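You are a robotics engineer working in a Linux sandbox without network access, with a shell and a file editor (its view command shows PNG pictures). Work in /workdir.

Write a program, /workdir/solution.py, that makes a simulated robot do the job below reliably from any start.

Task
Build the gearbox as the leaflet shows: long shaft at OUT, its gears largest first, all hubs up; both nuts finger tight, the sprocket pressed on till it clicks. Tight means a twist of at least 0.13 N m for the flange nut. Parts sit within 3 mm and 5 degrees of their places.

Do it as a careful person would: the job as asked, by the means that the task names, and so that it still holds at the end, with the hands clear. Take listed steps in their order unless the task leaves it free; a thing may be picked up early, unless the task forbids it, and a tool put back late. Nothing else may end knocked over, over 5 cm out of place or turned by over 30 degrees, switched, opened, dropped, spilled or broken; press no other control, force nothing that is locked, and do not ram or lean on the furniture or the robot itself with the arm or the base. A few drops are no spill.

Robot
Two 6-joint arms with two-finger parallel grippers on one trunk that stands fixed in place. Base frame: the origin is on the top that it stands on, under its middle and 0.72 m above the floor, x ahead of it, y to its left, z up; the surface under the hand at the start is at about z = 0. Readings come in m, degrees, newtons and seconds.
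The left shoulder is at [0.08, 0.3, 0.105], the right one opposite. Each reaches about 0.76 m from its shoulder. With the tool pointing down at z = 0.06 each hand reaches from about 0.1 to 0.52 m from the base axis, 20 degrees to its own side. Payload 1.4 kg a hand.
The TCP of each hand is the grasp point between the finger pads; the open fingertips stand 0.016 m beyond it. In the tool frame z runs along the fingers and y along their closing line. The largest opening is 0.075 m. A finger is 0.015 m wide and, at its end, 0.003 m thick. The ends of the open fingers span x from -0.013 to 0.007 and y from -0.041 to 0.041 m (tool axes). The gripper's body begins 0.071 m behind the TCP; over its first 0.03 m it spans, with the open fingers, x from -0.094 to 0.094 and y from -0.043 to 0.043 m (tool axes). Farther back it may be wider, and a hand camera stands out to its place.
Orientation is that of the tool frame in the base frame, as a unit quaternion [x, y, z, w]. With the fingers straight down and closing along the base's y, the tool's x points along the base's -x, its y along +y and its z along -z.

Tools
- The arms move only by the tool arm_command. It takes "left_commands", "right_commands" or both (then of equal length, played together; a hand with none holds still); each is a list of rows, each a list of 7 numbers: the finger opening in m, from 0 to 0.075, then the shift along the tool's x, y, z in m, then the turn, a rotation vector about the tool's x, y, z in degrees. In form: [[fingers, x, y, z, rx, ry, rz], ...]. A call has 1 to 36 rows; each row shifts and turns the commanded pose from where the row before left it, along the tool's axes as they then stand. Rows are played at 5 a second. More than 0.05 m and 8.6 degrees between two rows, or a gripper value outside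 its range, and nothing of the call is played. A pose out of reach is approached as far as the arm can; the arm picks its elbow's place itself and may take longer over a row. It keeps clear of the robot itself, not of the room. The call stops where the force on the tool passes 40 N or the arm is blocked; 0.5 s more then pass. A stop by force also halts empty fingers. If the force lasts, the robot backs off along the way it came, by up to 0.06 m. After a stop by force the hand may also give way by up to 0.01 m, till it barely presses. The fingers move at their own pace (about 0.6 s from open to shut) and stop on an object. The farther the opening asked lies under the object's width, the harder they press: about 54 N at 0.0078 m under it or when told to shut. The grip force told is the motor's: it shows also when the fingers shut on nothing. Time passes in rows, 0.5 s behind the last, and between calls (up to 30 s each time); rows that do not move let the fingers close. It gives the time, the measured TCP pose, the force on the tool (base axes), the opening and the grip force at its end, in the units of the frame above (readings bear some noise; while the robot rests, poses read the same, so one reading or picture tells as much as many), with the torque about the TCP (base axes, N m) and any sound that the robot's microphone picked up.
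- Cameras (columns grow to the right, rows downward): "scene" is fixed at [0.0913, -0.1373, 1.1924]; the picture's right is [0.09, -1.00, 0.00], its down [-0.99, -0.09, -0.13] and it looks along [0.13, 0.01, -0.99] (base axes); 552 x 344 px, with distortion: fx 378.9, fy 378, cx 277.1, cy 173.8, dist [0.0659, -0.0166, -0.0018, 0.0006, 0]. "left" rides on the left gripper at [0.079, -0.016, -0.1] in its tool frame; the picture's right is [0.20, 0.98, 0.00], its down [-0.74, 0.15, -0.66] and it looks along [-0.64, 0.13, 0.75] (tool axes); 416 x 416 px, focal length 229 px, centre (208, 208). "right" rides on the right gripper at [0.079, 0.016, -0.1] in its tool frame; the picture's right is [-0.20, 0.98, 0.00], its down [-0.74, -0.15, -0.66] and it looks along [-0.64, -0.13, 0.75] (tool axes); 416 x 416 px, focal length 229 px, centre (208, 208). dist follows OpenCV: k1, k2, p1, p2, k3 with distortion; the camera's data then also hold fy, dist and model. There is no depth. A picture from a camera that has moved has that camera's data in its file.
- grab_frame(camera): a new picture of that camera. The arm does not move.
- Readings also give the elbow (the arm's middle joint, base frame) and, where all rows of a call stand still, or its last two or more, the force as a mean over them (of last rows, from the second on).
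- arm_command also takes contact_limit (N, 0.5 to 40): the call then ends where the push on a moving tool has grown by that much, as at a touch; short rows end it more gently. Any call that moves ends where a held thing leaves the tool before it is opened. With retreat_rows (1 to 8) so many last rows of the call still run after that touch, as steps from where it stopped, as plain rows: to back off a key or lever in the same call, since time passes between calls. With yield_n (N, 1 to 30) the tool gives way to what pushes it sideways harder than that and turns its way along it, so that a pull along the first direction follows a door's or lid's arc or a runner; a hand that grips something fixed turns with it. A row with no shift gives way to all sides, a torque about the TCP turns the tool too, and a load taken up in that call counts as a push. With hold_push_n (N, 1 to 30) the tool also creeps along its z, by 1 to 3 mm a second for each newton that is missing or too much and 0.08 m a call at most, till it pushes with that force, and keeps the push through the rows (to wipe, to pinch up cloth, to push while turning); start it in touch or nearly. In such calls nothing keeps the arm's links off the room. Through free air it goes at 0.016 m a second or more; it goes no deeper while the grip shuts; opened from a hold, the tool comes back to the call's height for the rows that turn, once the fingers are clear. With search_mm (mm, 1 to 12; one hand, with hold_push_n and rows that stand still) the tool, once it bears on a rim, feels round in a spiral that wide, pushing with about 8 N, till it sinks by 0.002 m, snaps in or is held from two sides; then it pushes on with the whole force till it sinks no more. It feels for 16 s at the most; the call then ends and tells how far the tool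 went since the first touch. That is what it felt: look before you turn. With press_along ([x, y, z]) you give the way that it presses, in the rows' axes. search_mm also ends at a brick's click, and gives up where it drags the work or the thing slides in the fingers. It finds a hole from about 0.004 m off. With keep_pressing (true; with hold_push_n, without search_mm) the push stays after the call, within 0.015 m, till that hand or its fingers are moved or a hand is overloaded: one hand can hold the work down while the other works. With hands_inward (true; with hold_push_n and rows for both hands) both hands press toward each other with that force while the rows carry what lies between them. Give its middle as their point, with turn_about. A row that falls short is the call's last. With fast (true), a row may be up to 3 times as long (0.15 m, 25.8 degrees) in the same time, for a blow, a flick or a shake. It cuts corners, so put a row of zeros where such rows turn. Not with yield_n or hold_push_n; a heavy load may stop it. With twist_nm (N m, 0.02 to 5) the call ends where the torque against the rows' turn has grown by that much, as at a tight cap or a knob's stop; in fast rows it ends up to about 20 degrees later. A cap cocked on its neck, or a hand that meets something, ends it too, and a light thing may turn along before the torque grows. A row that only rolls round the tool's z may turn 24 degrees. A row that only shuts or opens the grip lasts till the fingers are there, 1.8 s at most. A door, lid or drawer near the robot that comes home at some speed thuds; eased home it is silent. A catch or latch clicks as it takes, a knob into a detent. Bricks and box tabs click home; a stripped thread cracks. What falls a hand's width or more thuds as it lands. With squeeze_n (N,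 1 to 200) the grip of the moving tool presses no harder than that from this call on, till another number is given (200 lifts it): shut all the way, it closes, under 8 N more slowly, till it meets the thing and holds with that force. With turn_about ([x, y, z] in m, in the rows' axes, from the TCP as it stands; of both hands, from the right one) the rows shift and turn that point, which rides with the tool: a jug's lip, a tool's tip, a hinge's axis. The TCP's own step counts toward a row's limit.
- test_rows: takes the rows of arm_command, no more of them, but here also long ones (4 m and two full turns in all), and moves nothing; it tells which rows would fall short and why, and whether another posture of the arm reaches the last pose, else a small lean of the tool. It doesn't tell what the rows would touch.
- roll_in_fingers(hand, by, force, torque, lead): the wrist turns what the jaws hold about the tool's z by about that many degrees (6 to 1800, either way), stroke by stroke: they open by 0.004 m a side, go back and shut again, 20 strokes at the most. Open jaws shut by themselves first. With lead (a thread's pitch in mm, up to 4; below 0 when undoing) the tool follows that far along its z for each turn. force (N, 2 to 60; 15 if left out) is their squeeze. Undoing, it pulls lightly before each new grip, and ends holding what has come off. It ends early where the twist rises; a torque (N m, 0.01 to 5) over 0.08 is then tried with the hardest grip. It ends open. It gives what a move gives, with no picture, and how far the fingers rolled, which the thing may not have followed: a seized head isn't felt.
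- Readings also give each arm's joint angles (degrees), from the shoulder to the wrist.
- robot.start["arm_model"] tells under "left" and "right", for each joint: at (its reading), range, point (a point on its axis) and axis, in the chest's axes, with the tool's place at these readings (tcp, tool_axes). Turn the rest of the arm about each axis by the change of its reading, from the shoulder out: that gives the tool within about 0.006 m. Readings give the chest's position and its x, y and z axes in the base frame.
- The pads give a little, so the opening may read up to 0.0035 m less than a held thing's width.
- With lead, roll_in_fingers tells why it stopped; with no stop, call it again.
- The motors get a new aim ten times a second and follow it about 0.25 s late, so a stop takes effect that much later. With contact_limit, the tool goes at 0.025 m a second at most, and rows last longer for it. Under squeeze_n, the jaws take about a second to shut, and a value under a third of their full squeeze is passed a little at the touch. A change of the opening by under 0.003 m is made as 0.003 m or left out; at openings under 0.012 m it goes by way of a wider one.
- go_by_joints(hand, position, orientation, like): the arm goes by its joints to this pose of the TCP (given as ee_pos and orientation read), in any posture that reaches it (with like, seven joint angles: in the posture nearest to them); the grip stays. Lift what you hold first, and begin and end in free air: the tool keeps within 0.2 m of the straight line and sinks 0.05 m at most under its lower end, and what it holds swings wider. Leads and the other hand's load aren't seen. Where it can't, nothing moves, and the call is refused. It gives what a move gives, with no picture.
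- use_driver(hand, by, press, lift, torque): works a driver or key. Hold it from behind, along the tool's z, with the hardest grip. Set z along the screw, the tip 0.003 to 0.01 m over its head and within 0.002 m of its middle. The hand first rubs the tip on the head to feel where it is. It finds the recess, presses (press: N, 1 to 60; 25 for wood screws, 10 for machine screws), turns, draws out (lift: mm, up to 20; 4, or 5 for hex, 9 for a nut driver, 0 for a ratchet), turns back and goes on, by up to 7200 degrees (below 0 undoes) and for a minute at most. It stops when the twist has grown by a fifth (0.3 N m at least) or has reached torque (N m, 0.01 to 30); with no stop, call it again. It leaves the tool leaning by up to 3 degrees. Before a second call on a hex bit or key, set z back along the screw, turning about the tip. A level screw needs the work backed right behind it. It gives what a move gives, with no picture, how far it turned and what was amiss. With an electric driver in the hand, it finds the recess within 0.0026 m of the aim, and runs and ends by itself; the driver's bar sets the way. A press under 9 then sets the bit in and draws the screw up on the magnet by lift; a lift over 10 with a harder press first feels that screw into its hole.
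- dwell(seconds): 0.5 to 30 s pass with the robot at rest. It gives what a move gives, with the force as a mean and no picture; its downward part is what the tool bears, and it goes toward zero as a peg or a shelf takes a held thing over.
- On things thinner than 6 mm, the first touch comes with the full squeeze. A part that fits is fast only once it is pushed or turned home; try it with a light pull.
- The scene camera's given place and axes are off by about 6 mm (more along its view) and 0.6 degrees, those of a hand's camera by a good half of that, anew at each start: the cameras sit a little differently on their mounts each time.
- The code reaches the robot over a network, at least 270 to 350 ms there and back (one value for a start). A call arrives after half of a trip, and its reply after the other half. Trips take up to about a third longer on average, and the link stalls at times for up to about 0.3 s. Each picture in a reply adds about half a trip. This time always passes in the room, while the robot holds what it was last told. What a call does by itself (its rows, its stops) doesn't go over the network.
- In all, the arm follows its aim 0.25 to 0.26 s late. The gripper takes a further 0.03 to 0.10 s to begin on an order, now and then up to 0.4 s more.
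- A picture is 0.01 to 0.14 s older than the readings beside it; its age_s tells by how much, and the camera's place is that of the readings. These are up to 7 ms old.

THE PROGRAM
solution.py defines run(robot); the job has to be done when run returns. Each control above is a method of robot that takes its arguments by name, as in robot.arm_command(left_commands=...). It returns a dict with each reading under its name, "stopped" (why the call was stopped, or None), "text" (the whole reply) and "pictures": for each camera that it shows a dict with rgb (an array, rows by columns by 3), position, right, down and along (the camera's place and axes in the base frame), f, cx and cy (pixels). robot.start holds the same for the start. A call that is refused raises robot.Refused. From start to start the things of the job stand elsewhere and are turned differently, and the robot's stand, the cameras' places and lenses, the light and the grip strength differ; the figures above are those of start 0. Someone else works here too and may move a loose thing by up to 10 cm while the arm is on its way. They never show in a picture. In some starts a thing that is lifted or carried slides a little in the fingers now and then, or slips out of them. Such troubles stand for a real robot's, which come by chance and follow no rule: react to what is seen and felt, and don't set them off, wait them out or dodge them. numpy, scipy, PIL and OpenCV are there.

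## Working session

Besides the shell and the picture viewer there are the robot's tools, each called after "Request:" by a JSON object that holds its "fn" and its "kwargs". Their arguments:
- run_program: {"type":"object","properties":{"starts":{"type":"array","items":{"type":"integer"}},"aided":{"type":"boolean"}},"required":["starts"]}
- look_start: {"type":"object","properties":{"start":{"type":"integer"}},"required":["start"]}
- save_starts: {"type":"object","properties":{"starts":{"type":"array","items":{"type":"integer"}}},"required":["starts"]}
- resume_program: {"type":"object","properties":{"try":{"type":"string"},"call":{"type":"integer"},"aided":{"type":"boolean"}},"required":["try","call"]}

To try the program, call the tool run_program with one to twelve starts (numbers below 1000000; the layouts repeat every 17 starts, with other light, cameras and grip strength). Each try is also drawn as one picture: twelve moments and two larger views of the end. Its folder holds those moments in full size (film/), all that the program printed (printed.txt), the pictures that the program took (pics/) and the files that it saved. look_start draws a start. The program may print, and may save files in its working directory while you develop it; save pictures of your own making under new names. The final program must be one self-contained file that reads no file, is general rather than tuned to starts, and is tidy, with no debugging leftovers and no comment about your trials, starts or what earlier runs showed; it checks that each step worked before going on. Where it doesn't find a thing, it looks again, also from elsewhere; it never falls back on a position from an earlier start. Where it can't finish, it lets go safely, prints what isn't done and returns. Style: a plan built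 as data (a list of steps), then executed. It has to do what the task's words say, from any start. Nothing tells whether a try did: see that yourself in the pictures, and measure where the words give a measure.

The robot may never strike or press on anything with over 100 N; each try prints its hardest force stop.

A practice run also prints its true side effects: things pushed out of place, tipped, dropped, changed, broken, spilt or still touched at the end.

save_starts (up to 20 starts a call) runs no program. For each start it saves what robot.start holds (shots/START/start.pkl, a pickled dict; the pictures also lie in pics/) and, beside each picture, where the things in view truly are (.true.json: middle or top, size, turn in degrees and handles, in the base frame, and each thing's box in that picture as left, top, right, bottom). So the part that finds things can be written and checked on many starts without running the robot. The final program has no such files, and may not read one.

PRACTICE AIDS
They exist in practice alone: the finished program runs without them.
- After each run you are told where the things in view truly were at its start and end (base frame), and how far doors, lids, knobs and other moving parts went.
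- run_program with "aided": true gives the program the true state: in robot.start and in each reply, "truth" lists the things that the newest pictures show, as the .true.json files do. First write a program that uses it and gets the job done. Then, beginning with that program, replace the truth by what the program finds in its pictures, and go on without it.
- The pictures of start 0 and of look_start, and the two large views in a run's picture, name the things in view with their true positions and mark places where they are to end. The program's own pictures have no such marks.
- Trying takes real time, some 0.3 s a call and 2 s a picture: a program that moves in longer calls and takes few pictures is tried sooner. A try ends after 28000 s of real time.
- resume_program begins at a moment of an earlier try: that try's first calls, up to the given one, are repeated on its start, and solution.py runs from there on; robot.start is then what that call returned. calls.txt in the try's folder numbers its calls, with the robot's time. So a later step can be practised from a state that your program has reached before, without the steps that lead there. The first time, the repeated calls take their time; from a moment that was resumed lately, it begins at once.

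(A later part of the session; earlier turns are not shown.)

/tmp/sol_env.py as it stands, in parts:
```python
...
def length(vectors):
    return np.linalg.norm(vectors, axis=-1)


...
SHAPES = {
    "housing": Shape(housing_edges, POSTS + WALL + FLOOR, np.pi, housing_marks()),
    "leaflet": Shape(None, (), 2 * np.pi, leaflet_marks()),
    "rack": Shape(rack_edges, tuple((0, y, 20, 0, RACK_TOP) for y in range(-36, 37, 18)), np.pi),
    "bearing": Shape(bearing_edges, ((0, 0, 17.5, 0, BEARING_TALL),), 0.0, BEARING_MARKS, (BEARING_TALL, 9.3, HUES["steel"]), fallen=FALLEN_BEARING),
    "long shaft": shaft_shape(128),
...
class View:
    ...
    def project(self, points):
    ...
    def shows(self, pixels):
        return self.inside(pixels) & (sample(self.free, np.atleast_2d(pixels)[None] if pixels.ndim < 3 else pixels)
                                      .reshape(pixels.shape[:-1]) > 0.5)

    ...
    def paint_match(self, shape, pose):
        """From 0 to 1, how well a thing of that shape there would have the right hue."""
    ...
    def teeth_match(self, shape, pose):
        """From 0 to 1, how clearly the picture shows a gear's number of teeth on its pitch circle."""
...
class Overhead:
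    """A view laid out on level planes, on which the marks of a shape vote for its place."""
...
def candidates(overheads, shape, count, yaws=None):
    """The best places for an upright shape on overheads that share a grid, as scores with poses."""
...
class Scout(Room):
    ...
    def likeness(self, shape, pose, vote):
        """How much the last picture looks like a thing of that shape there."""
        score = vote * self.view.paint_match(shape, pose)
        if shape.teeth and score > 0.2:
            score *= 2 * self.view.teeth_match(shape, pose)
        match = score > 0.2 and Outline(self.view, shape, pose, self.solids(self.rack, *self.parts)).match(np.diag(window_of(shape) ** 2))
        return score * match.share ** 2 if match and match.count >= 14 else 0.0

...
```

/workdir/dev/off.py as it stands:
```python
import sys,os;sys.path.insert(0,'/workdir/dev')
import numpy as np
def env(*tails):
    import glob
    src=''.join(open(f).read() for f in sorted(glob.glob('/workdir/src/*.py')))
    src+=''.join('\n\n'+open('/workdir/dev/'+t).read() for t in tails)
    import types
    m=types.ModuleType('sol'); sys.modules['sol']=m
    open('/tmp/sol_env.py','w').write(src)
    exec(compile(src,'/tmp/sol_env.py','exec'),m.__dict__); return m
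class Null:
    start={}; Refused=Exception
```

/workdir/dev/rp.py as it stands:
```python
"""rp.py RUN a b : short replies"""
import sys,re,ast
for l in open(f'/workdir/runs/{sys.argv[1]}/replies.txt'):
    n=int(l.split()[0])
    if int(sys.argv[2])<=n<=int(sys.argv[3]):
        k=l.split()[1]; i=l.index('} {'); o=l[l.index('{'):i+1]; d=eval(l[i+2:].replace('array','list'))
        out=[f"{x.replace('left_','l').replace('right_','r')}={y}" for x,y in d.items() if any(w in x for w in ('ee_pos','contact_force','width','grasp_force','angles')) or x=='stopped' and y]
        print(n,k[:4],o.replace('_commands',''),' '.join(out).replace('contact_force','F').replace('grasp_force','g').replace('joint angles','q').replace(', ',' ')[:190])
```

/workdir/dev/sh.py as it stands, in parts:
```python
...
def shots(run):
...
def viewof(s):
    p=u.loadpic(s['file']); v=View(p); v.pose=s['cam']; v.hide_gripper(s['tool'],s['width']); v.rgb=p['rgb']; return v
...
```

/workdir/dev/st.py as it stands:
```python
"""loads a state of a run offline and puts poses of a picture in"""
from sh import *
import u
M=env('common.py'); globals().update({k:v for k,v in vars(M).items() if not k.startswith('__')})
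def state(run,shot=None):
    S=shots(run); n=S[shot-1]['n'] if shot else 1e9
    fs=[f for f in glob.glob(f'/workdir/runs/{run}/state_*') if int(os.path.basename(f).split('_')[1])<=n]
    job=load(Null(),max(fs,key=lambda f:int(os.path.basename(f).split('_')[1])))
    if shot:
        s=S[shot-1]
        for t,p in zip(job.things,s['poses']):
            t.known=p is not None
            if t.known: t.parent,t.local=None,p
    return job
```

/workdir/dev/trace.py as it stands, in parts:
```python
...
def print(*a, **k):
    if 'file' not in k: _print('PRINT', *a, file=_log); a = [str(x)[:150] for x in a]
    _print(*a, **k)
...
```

```bash
cd /workdir/dev; for r in "121 123" "137 141" "157 161" "175 179"; do python rp.py 032_start60 $r | sed 's/stopped=.*measured one/STOP/' | cut -c1-200; echo; done; python sh.py 4 70 2.2 032_start60:38:8:n 032_start60:41:8:n 032_start60:46:8:n 032_start60:50:8:n || python sh.py 4 70 2.2 032_start60:38:7:n
```

```text
121 grab {'camera': 'left'} 
122 arm_ {'left': 20} STOP lee_pos=[0.8143 0.243
123 arm_ {'left': 2} lee_pos=[0.8155 0.2434 0.0456] lF=[5.7 0.4 -1.1] lwidth=0.0 lg=0.1 lq=[1.3 81.8 0.0 23.2 10.6 62.5 -108.4]

137 arm_ {'left': 2} lee_pos=[0.8051 0.2417 0.0494] lF=[1.4 0.1 0.4] lwidth=0.0 lg=40.5 lq=[1.6 73.5 0.0 39.8 1.3 63.0 -106.5]
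138 grab {'camera': 'left'} 
139 arm_ {'left': 21} lee_pos=[0.8076 0.2396 0.037] lF=[-3.4 0.9 3.9] lwidth=0.0 lg=40.1 lq=[1.8 78.4 0.0 29.6 10.2 63.4 -106.8]
140 arm_ {'left': 36} lee_pos=[0.6575 0.3516 0.0256] lF=[3.1 -0.8 2.1] lwidth=0.0 lg=40.1 lq=[-9.1 41.8 0.0 104.0 -26.0 61.1 -107.6]
141 arm_ {'left': 12} lee_pos=[0.6544 0.3649 0.088] lF=[-0.6 -0.8 -0.6] lwidth=0.0 lg=39.7 lq=[-10.0 33.2 0.0 100.9 -13.8 62.6 -107.1]

157 arm_ {'left': 3} lee_pos=[0.8008 0.2441 0.0498] lF=[2.9 -0.3 0.5] lwidth=0.0 lg=40.1 lq=[1.6 73.0 0.0 37.5 7.9 64.3 -108.1]
158 grab {'camera': 'left'} 
159 arm_ {'left': 20} lee_pos=[0.8028 0.245 0.0375] lF=[-20.3 0.1 6.3] lwidth=0.0 lg=40.2 lq=[1.5 79.1 0.0 25.1 17.9 63.8 -108.8]
160 arm_ {'left': 36} lee_pos=[0.675 0.3425 0.0537] lF=[0.1 -0.2 0.0] lwidth=0.0 lg=40.5 lq=[-7.4 40.3 0.0 94.3 -10.6 63.4 -108.5]
161 arm_ {'left': 5} lee_pos=[0.6749 0.3425 0.0876] lF=[0.0 0.1 -1.0] lwidth=0.0 lg=40.2 lq=[-7.4 36.8 0.0 91.6 -4.4 63.6 -108.4]

175 arm_ {'left': 3} lee_pos=[0.8002 0.2476 0.0488] lF=[-2.9 0.5 -0.4] lwidth=0.0 lg=40.3 lq=[1.1 74.1 0.0 34.0 11.8 63.1 -106.9]
176 grab {'camera': 'left'} 
177 arm_ {'left': 21} lee_pos=[0.8029 0.2474 0.0356] lF=[0.0 -0.6 4.5] lwidth=0.0 lg=40.3 lq=[1.1 75.5 0.0 35.3 7.9 63.1 -107.0]
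178 arm_ {'left': 36} lee_pos=[0.6576 0.3643 0.035] lF=[-0.7 -0.7 3.2] lwidth=0.0 lg=40.4 lq=[-10.1 40.8 0.0 104.2 -26.4 61.8 -107.3]
179 arm_ {'left': 11} lee_pos=[0.6558 0.3696 0.0852] lF=[0.2 -0.7 -1.8] lwidth=0.0 lg=40.1 lq=[-10.4 33.8 0.0 100.6 -14.0 62.6 -107.3]
```

View /workdir/v/b.png

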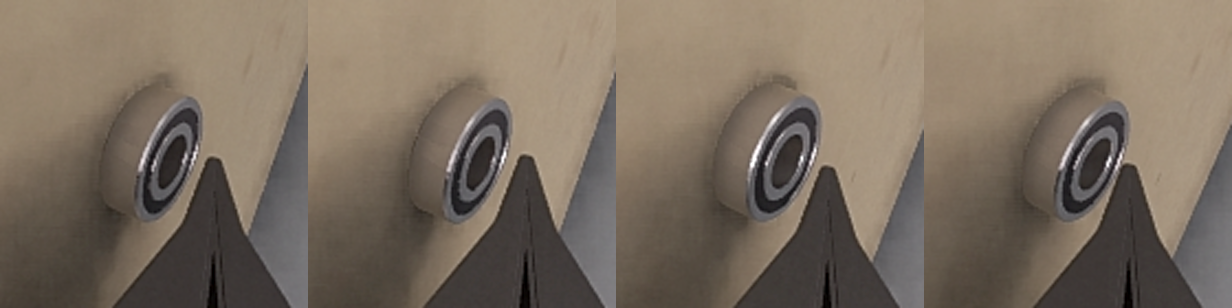

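```bash
cd /workdir; show(){ grep -n -B$3 -A$4 -m1 "$2" runs/032_start$1/log.txt | cut -c1-175; echo; }; show 60 "did not close on the large yellow" 5 22; show 53 "does not go down" 12 3; show 61 "bearing does not go in" 22 8
```

```text
185-  365 look l95 [] 
186-  367 look l96 [] 
187-  367 inspect large yellow gear at [432.9 469.3  32.5] -> True fallen True lean 127 [450.1 496.9  26.8] true [211. 175.] z[ 0. 19.] tilt 0 yaw -48.0
188-  369 look l97 [True] large yellow gear [ -81.9   97.3   36.4 -211.2  308.    33.8] at [448.  496.2  33.4] true [211. 175.] z[ 0. 19.] tilt 0 yaw -48.0
189-  372 look l98 [True] large yellow gear [ -82.9   98.6   35.3 -210.3  308.1   32.5] at [448.5 495.8  32.1] true [211. 175.] z[ 0. 19.] tilt 0 yaw -48.0
190:   !! 374 pick_fallen the fingers did not close on the large yellow gear as they should
191-PRINT large yellow gear on the OUT side: the fingers did not close on the large yellow gear as they should
192-  382 look l99 [] 
193-  384 look l100 [] 
194-  384 adopt large green gear True [506.1 271.1]
195-  387 look l101 [] 
196-  387 inspect large yellow gear at [448.5 495.8  32.1] -> True fallen True lean 160 [448.9 493.7  18.7] true [211. 175.] z[ 0. 19.] tilt 0 yaw -48.0
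197-  390 look l102 [False] large yellow gear [ 107.1  123.   -18.5 -209.2  310.1   27.9] at [450.8 496.5  27.6] true [211. 175.] z[ 0. 19.] tilt 0 yaw -48.0
198-   !! 390 pick_fallen the large yellow gear is not where it was
199-PRINT large yellow gear on the OUT side: the large yellow gear is not where it was
200-  397 look l103 [] 
201-  399 look l104 [] 
202-  399 adopt large green gear True [503.1 268.1]
203-  401 look l105 [] 
204-  401 adopt large green gear True [503.1 272.7]
205-  401 inspect large yellow gear at [450.8 496.5  27.6] -> True fallen True lean 158 [444.2 497.3  18.9] true [211. 175.] z[ 0. 19.] tilt 0 yaw -48.0
206-  403 look l106 [False] large yellow gear [ 161.9   33.4  -25.2 -212.2  308.8   28.1] at [447.7 497.6  27.8] true [211. 175.] z[ 0. 19.] tilt 0 yaw -48.0
207-  403 adopt large blue gear True [451.  500.8]
208-   !! 403 pick_fallen the large yellow gear is not where it was
209-PRINT large yellow gear on the OUT side: the large yellow gear is not where it was
210-  410 look l107 [] 
211-  412 look l108 [] 
212-  412 adopt large green gear True [504.5 272.1]

75-== short shaft on the IN side 360.4 call 127
76-  130 look l41 [True] short shaft [  0.4   0.    0.4 115.7 227.5   6.3] at [507.2 382.6   6.1] true [510. 388.] z[  6. 112.] tilt 0 yaw -90.0
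77-  133 look l42 [True] short shaft [  0.4   0.    0.3 115.8 227.6   6.4] at [507.  382.8   6.1] true [510. 388.] z[  6. 112.] tilt 0 yaw -90.0
78-  136 close_on left short shaft w 14.1 tilt 0 yaw -240 at [507.8 383.3   6.1]
79-  140 look l43 [True] short shaft [   2.6   -2.8 -142.3   -1.4   22.5   40.2] at [388.7 178.7  40. ] true [396. 183.] z[ 33. 139.] tilt 1 yaw 124.0
80-  144 look l44 [True] short shaft [  -0.6    0.5 -142.6   -1.3   24.8   30.2] at [389. 181.  30.] true [398. 184.] z[ 23. 131.] tilt 4 yaw 123.0
81-  148 look l45 [True] short shaft [  -0.6    0.4 -142.6   -1.2   24.9   30.6] at [389.1 181.   30.3] true [398. 184.] z[ 23. 131.] tilt 3 yaw 123.0
82-  152 look l46 [True] short shaft [   0.3   -0.4 -142.6   -0.3   24.4   32.5] at [389.9 180.5  32.3] true [398. 184.] z[ 26. 133.] tilt 3 yaw 123.0
83-  153 push aim 20.3 got [   0.1   -0.1 -142.6   -0.5   24.9   24.1] F [-0.9 -0.2 -1.2]
84-  154 push aim 8.3 got [   0.5   -0.4 -142.5    0.5   24.7   22.9] F [ 3.2 -0.9  5. ]
85-  155 push aim 8.3 got [   0.8   -0.6 -142.4   -0.3   24.5   20. ] F [-2.5  0.4  1.3]
86-  156 push aim 8.3 got [   1.1   -0.2 -142.4   -0.3   24.8   20. ] F [-1.6 -0.7  1.8]
87:PRINT short shaft on the IN side: the short shaft does not go down into its bearing
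88-  163 look l47 [True] short shaft [ -0.1  -0.3 -89.5 -74.  262.9  19.8] at [317.  420.1  19.5] true [324. 426.] z[ 12. 119.] tilt 3 yaw 177.0
89-  165 look l48 [True] short shaft [  0.3  -0.1 -89.5 -71.9 262.7   7.7] at [318.9 420.2   7.4] true [326. 425.] z[  0. 108.] tilt 3 yaw 177.0
90-  168 put_down [320. 420.   0.] yaw 30 pitch 0 tilt 2

46-  75 look l29 [True] bearing [ -0.1  -0.1 -82.6   0.1 -26.2  29.7] at [406.2 130.6  29.5] true [395. 134.] z[28. 39.] tilt 0 yaw -45.0
47-  78 look l30 [True] bearing [ -0.2  -0.  -82.6  -0.3 -26.   29.3] at [406.  130.6  29.2] true [395. 134.] z[28. 39.] tilt 0 yaw -45.0
48-  79 push aim 18.6 got [ -0.2  -0.  -82.8  -0.1 -25.5  23.9] F [ 1.5 -0.7  3.9]
49-  80 push aim 17.6 got [ -0.4  -0.2 -82.8   0.1 -25.5  23.8] F [ 0.7 -0.5  3.1]
50-  81 push aim 17.6 got [ -0.1  -0.4 -83.    0.5 -25.8  23.9] F [ 1.  -0.6  5. ]
51-  83 look l31 [True] bearing [ -0.8   0.7 -82.8  -2.4 -24.8  29.9] at [404.  131.8  29.7] true [393. 136.] z[28. 40.] tilt 1 yaw -45.0
52-  87 look l32 [True] bearing [  0.1   0.4 -82.4  -0.3 -23.8  27.3] at [406.1 132.6  27.1] true [395. 137.] z[25. 37.] tilt 1 yaw -45.0
53-  91 look l33 [True] bearing [  0.2   0.1 -82.4   1.1 -24.5  28.8] at [407.5 131.9  28.7] true [396. 136.] z[27. 38.] tilt 1 yaw -45.0
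54-  93 look l34 [True] bearing [  0.2   0.  -82.4   0.7 -25.3  28.9] at [407.1 131.   28.8] true [396. 135.] z[27. 38.] tilt 1 yaw -45.0
55-  94 push aim 18.6 got [ -0.   -0.3 -82.5   0.2 -25.2  24.3] F [ 2.1 -0.5  2. ]
56-  95 push aim 17.6 got [  0.   -0.8 -82.6   0.6 -25.5  24.1] F [ 1.6 -1.   2.4]
57-  96 push aim 17.6 got [  0.4  -0.6 -82.6   1.  -25.1  24.2] F [ 1.8 -1.2  3.3]
58-  98 look l35 [True] bearing [  0.1   0.2 -82.7  -1.6 -25.   30.8] at [404.9 131.3  30.7] true [394. 135.] z[29. 40.] tilt 1 yaw -45.0
59-  102 look l36 [True] bearing [ -0.1  -0.  -82.4  -0.9 -25.8  31.1] at [405.5 130.4  30.9] true [394. 134.] z[29. 41.] tilt 1 yaw -45.0
60-  105 look l37 [True] bearing [ -0.1   0.1 -82.2  -0.4 -24.9  29.7] at [406.1 131.2  29.6] true [395. 135.] z[28. 39.] tilt 1 yaw -45.0
61-  106 push aim 18.6 got [  0.   -0.2 -82.8   0.2 -26.1  24.2] F [2.5 0.6 3.6]
62-  107 push aim 17.6 got [ -0.2  -0.2 -82.9   0.6 -25.7  24.1] F [ 0.  -0.7  4.4]
63-  108 push aim 17.6 got [ -0.1  -0.4 -82.9   0.3 -26.2  24. ] F [ 0.8 -0.9  3.5]
64-  110 look l38 [True] bearing [ -0.5   0.4 -82.8  -0.6 -25.4  29.4] at [405.9 130.6  29.2] true [395. 135.] z[27. 39.] tilt 1 yaw -45.0
65-  111 look l39 [True] bearing [ -0.5   0.4 -82.8  -0.6 -25.4  29.4] at [405.9 130.6  29.3] true [395. 135.] z[27. 39.] tilt 1 yaw -45.0
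66-  112 look l40 [True] bearing [ -0.5   0.4 -82.8  -0.6 -25.5  29.5] at [405.9 130.5  29.3] true [395. 135.] z[27. 39.] tilt 1 yaw -45.0
67-  113 look l41 [True] bearing [ -0.5   0.4 -82.8  -0.6 -25.5  29.5] at [406.  130.4  29.3] true [395. 135.] z[27. 39.] tilt 1 yaw -45.0
68:PRINT bearing on the OUT side: the bearing does not go in
69-  119 look l42 [True] bearing [   0.5   -0.6 -164.7 -143.1  -56.9   18.4] at [263.1 101.6  18.2] true [252. 103.] z[16. 28.] tilt 1 yaw -124.0
70-  123 put_down [260. 100.   0.] yaw -45 pitch 0 tilt 1
71-  126 look l43 [True] bearing [   0.     0.  -164.9 -144.3  -59.1    0.3] at [261.7  99.5   0.1] true [250. 101.] z[ 0. 11.] tilt 0 yaw -124.0
72-  126 adopt large yellow gear True [298.2  16.1]
73-  129 look l44 [True] bearing [   0.1   -0.  -164.9 -144.4  -59.2    0.4] at [261.6  99.5   0.2] true [250. 101.] z[ 0. 11.] tilt 0 yaw -124.0
74-  131 close_on left bearing w 33.3 tilt 0 yaw -45 at [261.5  99.5   0.2]
75-  133 look l45 [True] bearing [ -0.1   0.1 -82.3  -1.4 -27.1  43.2] at [404.9 130.6  43. ] true [393. 133.] z[42. 53.] tilt 0 yaw -41.0
76-  135 look l46 [True] bearing [ -0.1  -0.  -82.7   0.  -25.9  30. ] at [406.3 131.8  29.8] true [395. 134.] z[29. 40.] tilt 0 yaw -42.0
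```

```bash
cd /workdir; sed -n '1,45p' runs/032_start60/log.txt | cut -c1-100 | grep -v "look"; sed -n '168,186p;212,232p' runs/032_start60/log.txt | cut -c1-175; cat src/g_search.py
```

```text
  19 adopt small green gear True [315.1 -36.4]
  19 adopt large red gear True [101.1 151.6]
  19 adopt nut True [235.1 -60.4]
  21 adopt large red gear True [ 97.8 154.2]
  21 adopt nut True [201.8 190.2]
  23 adopt small blue gear True [ 263.4 -127.5]
  26 adopt large red gear True [ 97.1 155. ]
  26 adopt sprocket True [ 193.1 -219. ]
  29 adopt sprocket True [ 190.8 -222.8]
  29 adopt nut True [154.8  -8.8]
  32 adopt bearing True [678.6 361.9]
  32 adopt large blue gear True [452.6 495.9]
  32 adopt small yellow gear True [452.6 347.9]
  32 adopt bridge True [266.6 307.9]
  32 adopt large green gear True [504.6 261.9]
  34 adopt small red gear True [364.  430.2]
  37 adopt bearing True [688.4 364.7]
  37 adopt bearing True [828.4 256.7]
  37 adopt small red gear True [370.4 424.7]
  37 adopt long shaft True [594.4 170.7]
  51 adopt long shaft True [590.7 175.7]
  51 adopt nut True [158.7 -10.3]
  51 adopt nut True [200.7 189.7]
  59 adopt small red gear True [366.2 429. ]
  62 adopt short shaft True [630.1 216. ]
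  330 push aim 30.6 got [  0.1   0.1 162.7   1.  -24.6  40.4] F [-1.3  0.2  3.3]
  334 look l86 [True] large red gear [  2.4   1.4 162.8   0.7 -25.   31. ] at [369.  109.6  30.8] true [375.  99.] z[31. 50.] tilt 0 yaw 175.0
  334 lies_home True
== small yellow gear on the IN side 871.0 call 334
  337 look l87 [True] small yellow gear [  -0.4   -0.1   44.  -104.9  206.1    0.6] at [453.6 349.2   0.3] true [464. 335.] z[ 0. 19.] tilt 0 yaw -87.0
  340 look l88 [True] small yellow gear [  -0.5   -0.1   44.  -104.9  205.9    0.6] at [453.4 349.    0.3] true [464. 335.] z[ 0. 19.] tilt 0 yaw -87.0
  343 close_on left small yellow gear w 24.8 tilt 10 yaw -0 at [453.4 349.2   0.3]
  346 look l89 [True, None] small yellow gear [  0.2  -2.2  45.5   0.4  27.7 151.2] at [405.3 147.7 151. ] true [411. 136.] z[149. 169.] tilt 1 yaw -85.0
  350 look l90 [True, None] small yellow gear [ -0.8  -0.5  45.1  -0.2  24.3 124.8] at [402.5 145.6 124.6] true [409. 134.] z[121. 143.] tilt 3 yaw -86.0
  352 look l91 [True, None] small yellow gear [ -0.5  -0.3  45.1   0.3  25.6 125.2] at [403.7 146.2 125. ] true [411. 135.] z[122. 144.] tilt 3 yaw -86.0
  353 push aim 113.3 got [ -0.3   0.2  45.2   1.   24.3 112.4] F [ 2.6 -0.7 -0.2]
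  355 push aim 49.6 got [-0.  -0.2 45.4  0.2 25.3 53.7] F [ 1.   0.  -0.9]
  359 look l92 [True] small yellow gear [-0.6 -0.1 45.6 -0.2 25.5 51.1] at [403.4 146.3  50.9] true [410. 135.] z[50. 69.] tilt 0 yaw -85.0
  359 lies_home True
== large yellow gear on the OUT side 914.3 call 359
  361 look l93 [] 
  363 look l94 [] 
  365 look l95 [] 
  367 look l96 [] 
  412 adopt large green gear True [504.5 272.1]
  414 look l109 [] 
  414 inspect large yellow gear at [447.7 497.6  27.8] -> False fallen True lean 158 [444.2 497.3  18.9] true [211. 175.] z[ 0. 19.] tilt 0 yaw -48.0
  416 look l110 [] 
  418 look l111 [] 
  421 look l112 [] 
  424 look l113 [] 
  426 look l114 [] 
  428 look l115 [] 
  428 adopt large blue gear True [454.1 496. ]
  430 look l116 [] 
  432 look l117 [] 
  434 look l118 [] 
  436 look l119 [] 
  436 adopt large yellow gear True [202.8 182.7]
  438 look l120 [True] large yellow gear [   0.1    0.    44.  -168.6  -88.4    0.1] at [202.8 181.8  -0.1] true [211. 175.] z[ 0. 19.] tilt 0 yaw -48.0
  438 adopt small green gear True [310.9 -33.9]
  441 look l121 [True] large yellow gear [   0.1   -0.    44.  -168.5  -88.3    0.2] at [202.9 181.8  -0.1] true [211. 175.] z[ 0. 19.] tilt 0 yaw -48.0
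  444 close_on left large yellow gear w 25.2 tilt 10 yaw -75 at [202.8 181.8  -0.1]
  447 look l122 [True, None] large yellow gear [ -1.6  -2.7  82.5   3.1 -24.7 168. ] at [370.6 108.5 167.8] true [375.  98.] z[165. 190.] tilt 4 yaw -10.0
  450 look l123 [True, None] large yellow gear [ -0.    0.2  82.5   0.7 -24.6 148.3] at [368.9 110.2 148.1] true [374. 100.] z[147. 168.] tilt 2 yaw -10.0


# -------------------------------------------------------------------- search

PART_KINDS = list(dict.fromkeys(KINDS[3:]))


def window_of(shape):
    """How far a thing may be from where the votes put it."""
    return sigmas_of(0.5, 2 if shape.period >= np.pi else 30 * bool(shape.period), 2, 1)


@dataclass(frozen=True)
class Outlook:
    """A pose of a hand, its camera's view from there, and how well that shows each cell of the bench."""
    arm: Arm
    pose: np.ndarray
    view: View
    quality: np.ndarray


class Scout(Room):
    """Finds the housing, the leaflet and the parts with the hands' cameras."""

    def __init__(self, robot):
        super().__init__(robot)
        self.cells, self.outlooks, self.mistakes = None, [], []

    def draw_in(self, arm, inward=0.0, tilt=10 * DEG):
        """Lifts the hand and draws it toward the arm's foot, which needs no knowledge of the room."""
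        goal = arm.poised(-np.sign(arm.foot[1]) * inward, NEAREST, tilt=tilt)
        up = self.column(arm, arm.pose, 0.19)
        arm.follow(up + self.sweep(arm, up[-1], goal) + [goal])
        arm.learn_trail(0.9)

    def spot_housing(self, arm):
        """Goes through a new picture for the housing, allowing that the camera looks higher or lower than told."""
        view, shape = self.picture(arm), self.housing.shape
        believed, outward = view.pose, level(heading(arm.pose[:3, 3] - arm.foot))
        for pitch in np.array([0, 4, -4]) * DEG:
            view.pose = twisted(believed, np.r_[np.cross(Z, outward) * pitch, 0, 0, 0])
            for _, pose in candidates([Overhead(view, arm.foot + 0.36 * outward, 0.3, 0.004)], shape, 5):
                match = Outline(view, shape, pose, []).match(np.diag(sigmas_of(4, 4, 8, 15) ** 2))
                if match and match.share > 0.65 and match.count > 300:
                    seen = believed @ inverse(view.pose) @ twisted(pose, match.twist)
                    guess = upright(seen[:3, 3] * [1, 1, 0], heading(seen[:3, 0]))
                    half_turn = upright([0, 0, 0], np.pi * (guess[0, 0] < 0))
                    self.housing.put(None, guess @ half_turn, sigmas_of(0.02, 10, 100, 0.1))
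                    information = np.diag(sigmas_of(1, 1, 6, 6) ** -2)
                    self.belief.update(self.housing.slope_against(arm.camera), self.MATCH_NOISE, information,
                                       information @ twist_between(guess, seen))
                    return True
        return False

    def find_housing(self):
        for arm in self.arms:
            self.draw_in(arm, 10 * DEG)
        for tilt, inward, arm in itertools.product((10, 22), (10, 40, -20, 65), self.arms):
            self.draw_in(arm, inward * DEG, tilt * DEG)
            if self.spot_housing(arm):
                return
        raise Trouble("found no housing")

    def find_leaflet(self, views):
        """Goes through views of the housing, with their poses in its frame, for the leaflet behind it."""
        overheads = [Overhead(view, [0.22, 0], 0.45, 0.004) for view in views]
        for score, pose in candidates(overheads, self.leaflet.shape, 20, np.arange(-21, 22, 1.5) * DEG):
            if score > 0.3 and LEAFLET_ZONE < pose[0, 3] < BENCH_BACK * MM:
                return self.leaflet.put(self.housing, pose, np.zeros(6))

    def stand_before(self, arm, back, roll):
        """Takes the hand that far before the housing, rolled by so many degrees, if there is room."""
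        toward = self.housing.position - arm.foot
        pose = arm.poised(heading(toward), max(length(toward) - back, NEAREST), roll * DEG, 10 * DEG)
        if pose is None or self.clearance(arm, pose, self.hull(arm), self.solids()) < 0.015:
            return False
        self.travel(arm, pose)
        return True

    def get_bearings(self, arm, stops):
        """Learns how the arm errs from looks at the housing; gives the views that showed it, in its frame."""
        self.park(self.other(arm))
        views = []
        for stop in stops:
            if self.stand_before(arm, *stop) and self.look(arm, self.housing)[0]:
                views.append(self.view.posed(inverse(self.housing.pose) @ self.view.pose))
                if self.leaflet.known:
                    self.discover(arm)
        return views

    def vacant(self, point, view, *but):
        """Whether a part could stand there, in plain sight."""
        x, y, _ = carry(inverse(self.housing.pose), point) / MM
        sight = np.linspace(point, view.eye, 30)
        return (BENCH_FRONT < x < BENCH_BACK and abs(y) < BENCH_HALF and self.leaflet_gaps(sight).min() > 0.005
                and gaps(np.array([[*point[:2], 0.008, 0]]), self.solids(*but)) > 0.006)

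    def likeness(self, shape, pose, vote):
        """How much the last picture looks like a thing of that shape there."""
        score = vote * self.view.paint_match(shape, pose)
        if shape.teeth and score > 0.2:
            score *= 2 * self.view.teeth_match(shape, pose)
        match = score > 0.2 and Outline(self.view, shape, pose, self.solids(self.rack, *self.parts)).match(np.diag(window_of(shape) ** 2))
        return score * match.share ** 2 if match and match.count >= 14 else 0.0

    def discover(self, arm):
        """Goes through the last picture for parts that are not known to be where it shows them."""
        view, found = self.view, []
        overhead = Overhead(view, view.aim, 0.26, 0.002)
        for kind in PART_KINDS:
            for vote, pose in candidates([overhead], SHAPES[kind], 8):
                pose = shifted(pose, ("shaft" in kind) * RACK_FOOT * MM * Z)
                found.append((self.likeness(SHAPES[kind], pose, vote), kind, pose))
        for score, kind, pose in sorted(found, key=lambda entry: -entry[0]):
            spot = pose[:3, 3]
            rival = max((other for other, name, at in found if name != kind and length(at[:3, 3] - spot) < 0.02), default=0)
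            astray = [part for part in self.parts if part.kind == kind and not self.seen.get(part) and not (part.dropped and "shaft" in kind) and
                      (not part.known or not part.parent and length(part.position - spot) < 0.16)]
            if score > max(0.2, rival + 0.06) and astray:
                part = min(astray, key=lambda part: (not part.known or length(part.position - spot) > 0.03, part.known))
                if self.vacant(spot, view, part, *[self.rack] * ("shaft" in kind)) and not (part.dropped and self.distrust(part, pose) < 1):
                    self.adopt(arm, part, pose)
        shafts = self.named("long shaft"), self.named("short shaft")
        if not self.rack.known and all(shaft.known for shaft in shafts):
            first, second = (shaft.position * [1, 1, 0] for shaft in shafts)
            self.rack.put(None, upright((first + second) / 2, heading(second - first) - np.pi / 2), sigmas_of(0.05, 3, 10, 0.2))

    def adopt(self, arm, part, pose):
        window = window_of(part.shape)
        part.put(None, pose, sigmas_of(0.3, window[2] / DEG, 100, 0.3))
        self.seen[part] = part.known = bool(self.sight(arm, self.view, part, window))
        part.fallen = False
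        self.view.pose = arm.camera.pose

    def coverage(self, view, points, solids):
        """How well a view shows a part at each of these points."""
        sight = view.eye - points
        quality = np.clip((0.48 - length(sight)) / 0.12, 0, 1) * np.clip((sight[:, 2] / length(sight) - 0.45) / 0.25, 0, 1)
        for offset in (X, -X, Y, -Y):
            near = np.flatnonzero(quality)
            if len(near):
                quality[near] *= view.shows(view.project(points[near] + 0.03 * offset))
        near = np.flatnonzero(quality)
        quality[near] *= ~hidden_by(points[near], view.eye, solids, -0.008)
        quality[near] *= self.leaflet_gaps(np.linspace(points[near], view.eye, 12)).min(0) > 0.005
        return quality

    def plan_outlooks(self):
        """Lists the poses from which a hand can look at the bench, with what each would show."""
        grid = itertools.product(range(BENCH_FRONT + 20, BENCH_BACK - 10, 30), range(30 - BENCH_HALF, BENCH_HALF, 30), [10])
        cells, solids = carry(self.housing.pose, np.array(list(grid)) * MM), self.solids(*self.parts)
        self.cells = np.array([cell for cell in cells if self.leaflet_gaps(cell) > 0.02 and gaps(np.array([[*cell, 0]]), solids) > 0.01])
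        for arm in self.arms:
            blank, hull = View(self.robot.start["pictures"][arm.side]).posed(arm.camera.pose), hull_balls(arm.side, OPEN)
            blank.hide_gripper(arm.pose, OPEN)
            for swing, reach, roll in itertools.product(np.arange(-130, 131, 15) * DEG, np.arange(0.18, 0.55, 0.07), np.arange(-90, 91, 45) * DEG):
                pose = arm.poised(swing, reach, roll)
                if pose is not None and self.clearance(arm, pose, hull, solids) > 0.03:
                    view = blank.posed(pose @ arm.camera.local)
                    self.outlooks.append(Outlook(arm, pose, view, self.coverage(view, self.cells, solids)))

    def effort(self, outlook):
        arm, other = outlook.arm, self.other(outlook.arm)
        twist = twist_between(arm.pose, outlook.pose)
        return 1 + length(twist[:3]) / 5 + length(twist[3:]) + (other.miss(self.rests[other]) > 0.03) / 2

    def look_from(self, outlook):
        """Goes there and looks for parts; tells whether it got there."""
        arm = outlook.arm
        try:
            self.park(self.other(arm))
            arm.opening = OPEN
            self.travel(arm, outlook.pose)
        except Trouble:
            return False
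        self.look(arm)
        self.discover(arm)
        return True

    def relief(self, part, grid):
        """The least and the most height at which a fallen part could rest on each cell."""
        solids = np.vstack([thing.solids() for thing in self.known(part, self.leaflet)])
        broad = solids[(solids[:, 2] > 0.015) | (solids[:, 4] < 0.04)] + [0, 0, 0, 0, 0.01]
        tops = heights(grid, self.solids(part, self.rack), -4 * MM) + np.float32(self.leaflet_gaps(grid + 0.02 * Z) < -0.005)
        return tops, heights(grid, broad, 4 * MM)

    def misplace(self, part):
        """Notes that a part is not as it was believed to be."""
        part.known = False
        self.mistakes.append((part, part.pose))

    def distrust(self, part, pose):
        """A factor for a find that has proved wrong before, or that is the other shaft."""
        poses = [wrong for thing, wrong in self.mistakes if thing is part and part.dropped]
        poses += 3 * [other.pose for other in self.parts if other is not part and other.shape.slender and part.shape.slender]
        return 0.8 ** sum(length((wrong - pose)[:2, 3]) < 0.02 and wrong[:3, 2] @ pose[:3, 2] > 0.9 for wrong in poses)

    def inspect(self, part, point):
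        """Looks at a place from three sides for a part that may lie any way up."""
        solids, shape, views, eyes = self.solids(part), part.shape.lying, [], []
        spots = point * [1, 1, 0] + np.array(list(itertools.product(*[np.arange(-2, 3) * 0.02] * 2, [0.02])))
        spots[:, 2] += heights(spots, solids, 0.008)
        worths = [self.coverage(outlook.view, spots, solids).mean() / self.effort(outlook) ** 0.3 for outlook in self.outlooks]
        while len(views) < 3 and len(eyes) < 6 and not part.known:
            apart = [min([1, *(length(outlook.view.eye - eye) / 0.15 for eye in eyes)]) for outlook in self.outlooks]
            outlook = self.outlooks[np.argmax(np.multiply(worths, apart))]
            eyes.append(outlook.view.eye)
            if self.look_from(outlook):
                views.append(self.view)
        if part.known or not views or not shape.fallen:
            return
        overheads = [Overhead(view, point, 0.09 + shape.tall / 2, 2 * MM + shape.tall / 150) for view in views]
        found = []
        for vote, pose in fallen_candidates(overheads, shape, *self.relief(part, overheads[0].grid), 24):
            if fallen_paint(views, shape, pose) > 0.1:
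                likeness, pose = fit_fallen(views, shape, pose, solids)
                found.append((vote * likeness * self.distrust(part, pose), pose))
        score, pose = max(found, key=lambda entry: entry[0], default=(0, None))
        if score > 0.2:
            if part.kind == "bearing" and pose[2, 2] < 0:
                pose = pose @ frame(DOWN, shape.tall * Z)
            rest = bedded(shape, pose)
            part.put(None, *((pose, sigmas_of(4, 4, 4, 3)) if rest is None else (rest, sigmas_of(1, 4, 4, 0.7))))
            part.dropped, part.fallen = True, part.leaning or not shape.slender

    def hunches(self, part):
        """Places in the last picture that look somewhat like the part, upright or fallen."""
        view, shape = self.view, part.shape.lying
        if not shape.fallen:
            found = candidates([Overhead(view, view.aim, 0.26, 0.002)], shape, 2)
            return [pose[:3, 3] for vote, pose in found if vote > 0.28 and self.vacant(pose[:3, 3], view)]
        overhead = Overhead(view, view.aim, 0.26, 3 * MM)
        tops, supports = self.relief(part, overhead.grid)
        found = fallen_candidates([overhead], shape, tops, 0 * supports, 12)
        return [shape.middle(pose) for vote, pose in found if vote * fallen_paint([view], shape, pose) > 0.5
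                and self.vacant(shape.middle(pose) * [1, 1, 0], view)]

    def survey_bench(self, chances, looks):
        """Looks again and again where the chances left are best; yields after each look."""
        outlooks = list(self.outlooks)
        for _ in range(looks):
            outlook = outlooks.pop(int(np.argmax([chances @ outlook.quality / self.effort(outlook) for outlook in outlooks])))
            if self.look_from(outlook):
                chances = chances * (1 - 0.9 * self.coverage(self.view, self.cells, self.solids(*self.parts)))
                yield

    def search(self, part, around=None):
        """Looks for a part where it was lost, at what looks like it on the bench, and in the housing."""
        inspected, chances = [], np.ones(len(self.cells))

        def follow_up(points):
            for point in points:
                if not part.known and all(length((point - other)[:2]) > 0.05 for other in inspected):
                    inspected.append(point)
                    self.inspect(part, point)
            return part.known

        if around is not None:
            chances = np.exp(-length(self.cells - around * [1, 1, 0]) / 0.1)
            if follow_up([around] + [self.housing.position] * int(length((around - self.housing.position)[:2]) < 0.14)):
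                return
        for _ in self.survey_bench(chances, 22):
            if part.known or len(inspected) < 8 and follow_up(self.hunches(part)[:2]):
                return
        follow_up(carry(self.housing.pose, np.array([[0, 0, 0], [0.08, 0.07, 0], [0.08, -0.07, 0]])))

    def survey(self):
        self.find_housing()
        for arm in self.arms:
            self.choose_rest(arm)
        for stops in (((0.12, 0), (0.06, 0), (0.04, 25), (0.06, -25)), ((0.15, 15), (0.15, -15), (0.02, 40), (0.02, -40))):
            views = self.get_bearings(self.arm, stops)
            if len(views) > 1:
                self.find_leaflet(views)
            if self.leaflet.known:
                break
        else:
            raise Trouble("the hand's camera does not show the housing with a leaflet behind it")
        self.get_bearings(self.other(self.arm), ((0.2, 0), (0.17, 25), (0.2, -25)))
        self.plan_outlooks()
        for _ in self.survey_bench(np.ones(len(self.cells)), 16):
            if all(part.known for part in self.parts):
                break
```

```bash
cd /workdir/dev; cat > t45.py <<'E'
from st import *
run='032_start60'; S=shots(run); job=state(run,40); spot=np.array([.202,.186,0])
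for k,s in enumerate(S[:30]):
    v=viewof(s)
    if not v.shows(v.project(spot[None]+.01*Z))[0] or length(v.eye-spot)>.5: continue
    job.view=v; job.housing.local=s['poses'][0]; oh=Overhead(v,v.aim,.26,.002); out=[]
    for kind in ('nut','large yellow gear','small yellow gear','sprocket'):
        for vote,pose in candidates([oh],SHAPES[kind],8):
            if length(pose[:3,3]-spot)<.025: out.append(f"{kind} v{vote:.2f} p{v.paint_match(SHAPES[kind],pose):.2f} t{v.teeth_match(SHAPES[kind],pose) if SHAPES[kind].teeth else 0:.2f} L{job.likeness(SHAPES[kind],pose,vote):.2f}")
    print(k+1,s['n'],s['side'],int(length(v.eye-spot)*1e3),v.project(spot[None]).round(),out)
E
python t45.py
```

```text
Traceback (most recent call last):
  File "/workdir/dev/t45.py", line 4, in <module>
    v=viewof(s)
  File "/workdir/dev/sh.py", line 16, in viewof
    p=u.loadpic(s['file']); v=View(p); v.pose=s['cam']; v.hide_gripper(s['tool'],s['width']); v.rgb=p['rgb']; return v
                                              ~^^^^^^^
KeyError: 'cam'
```

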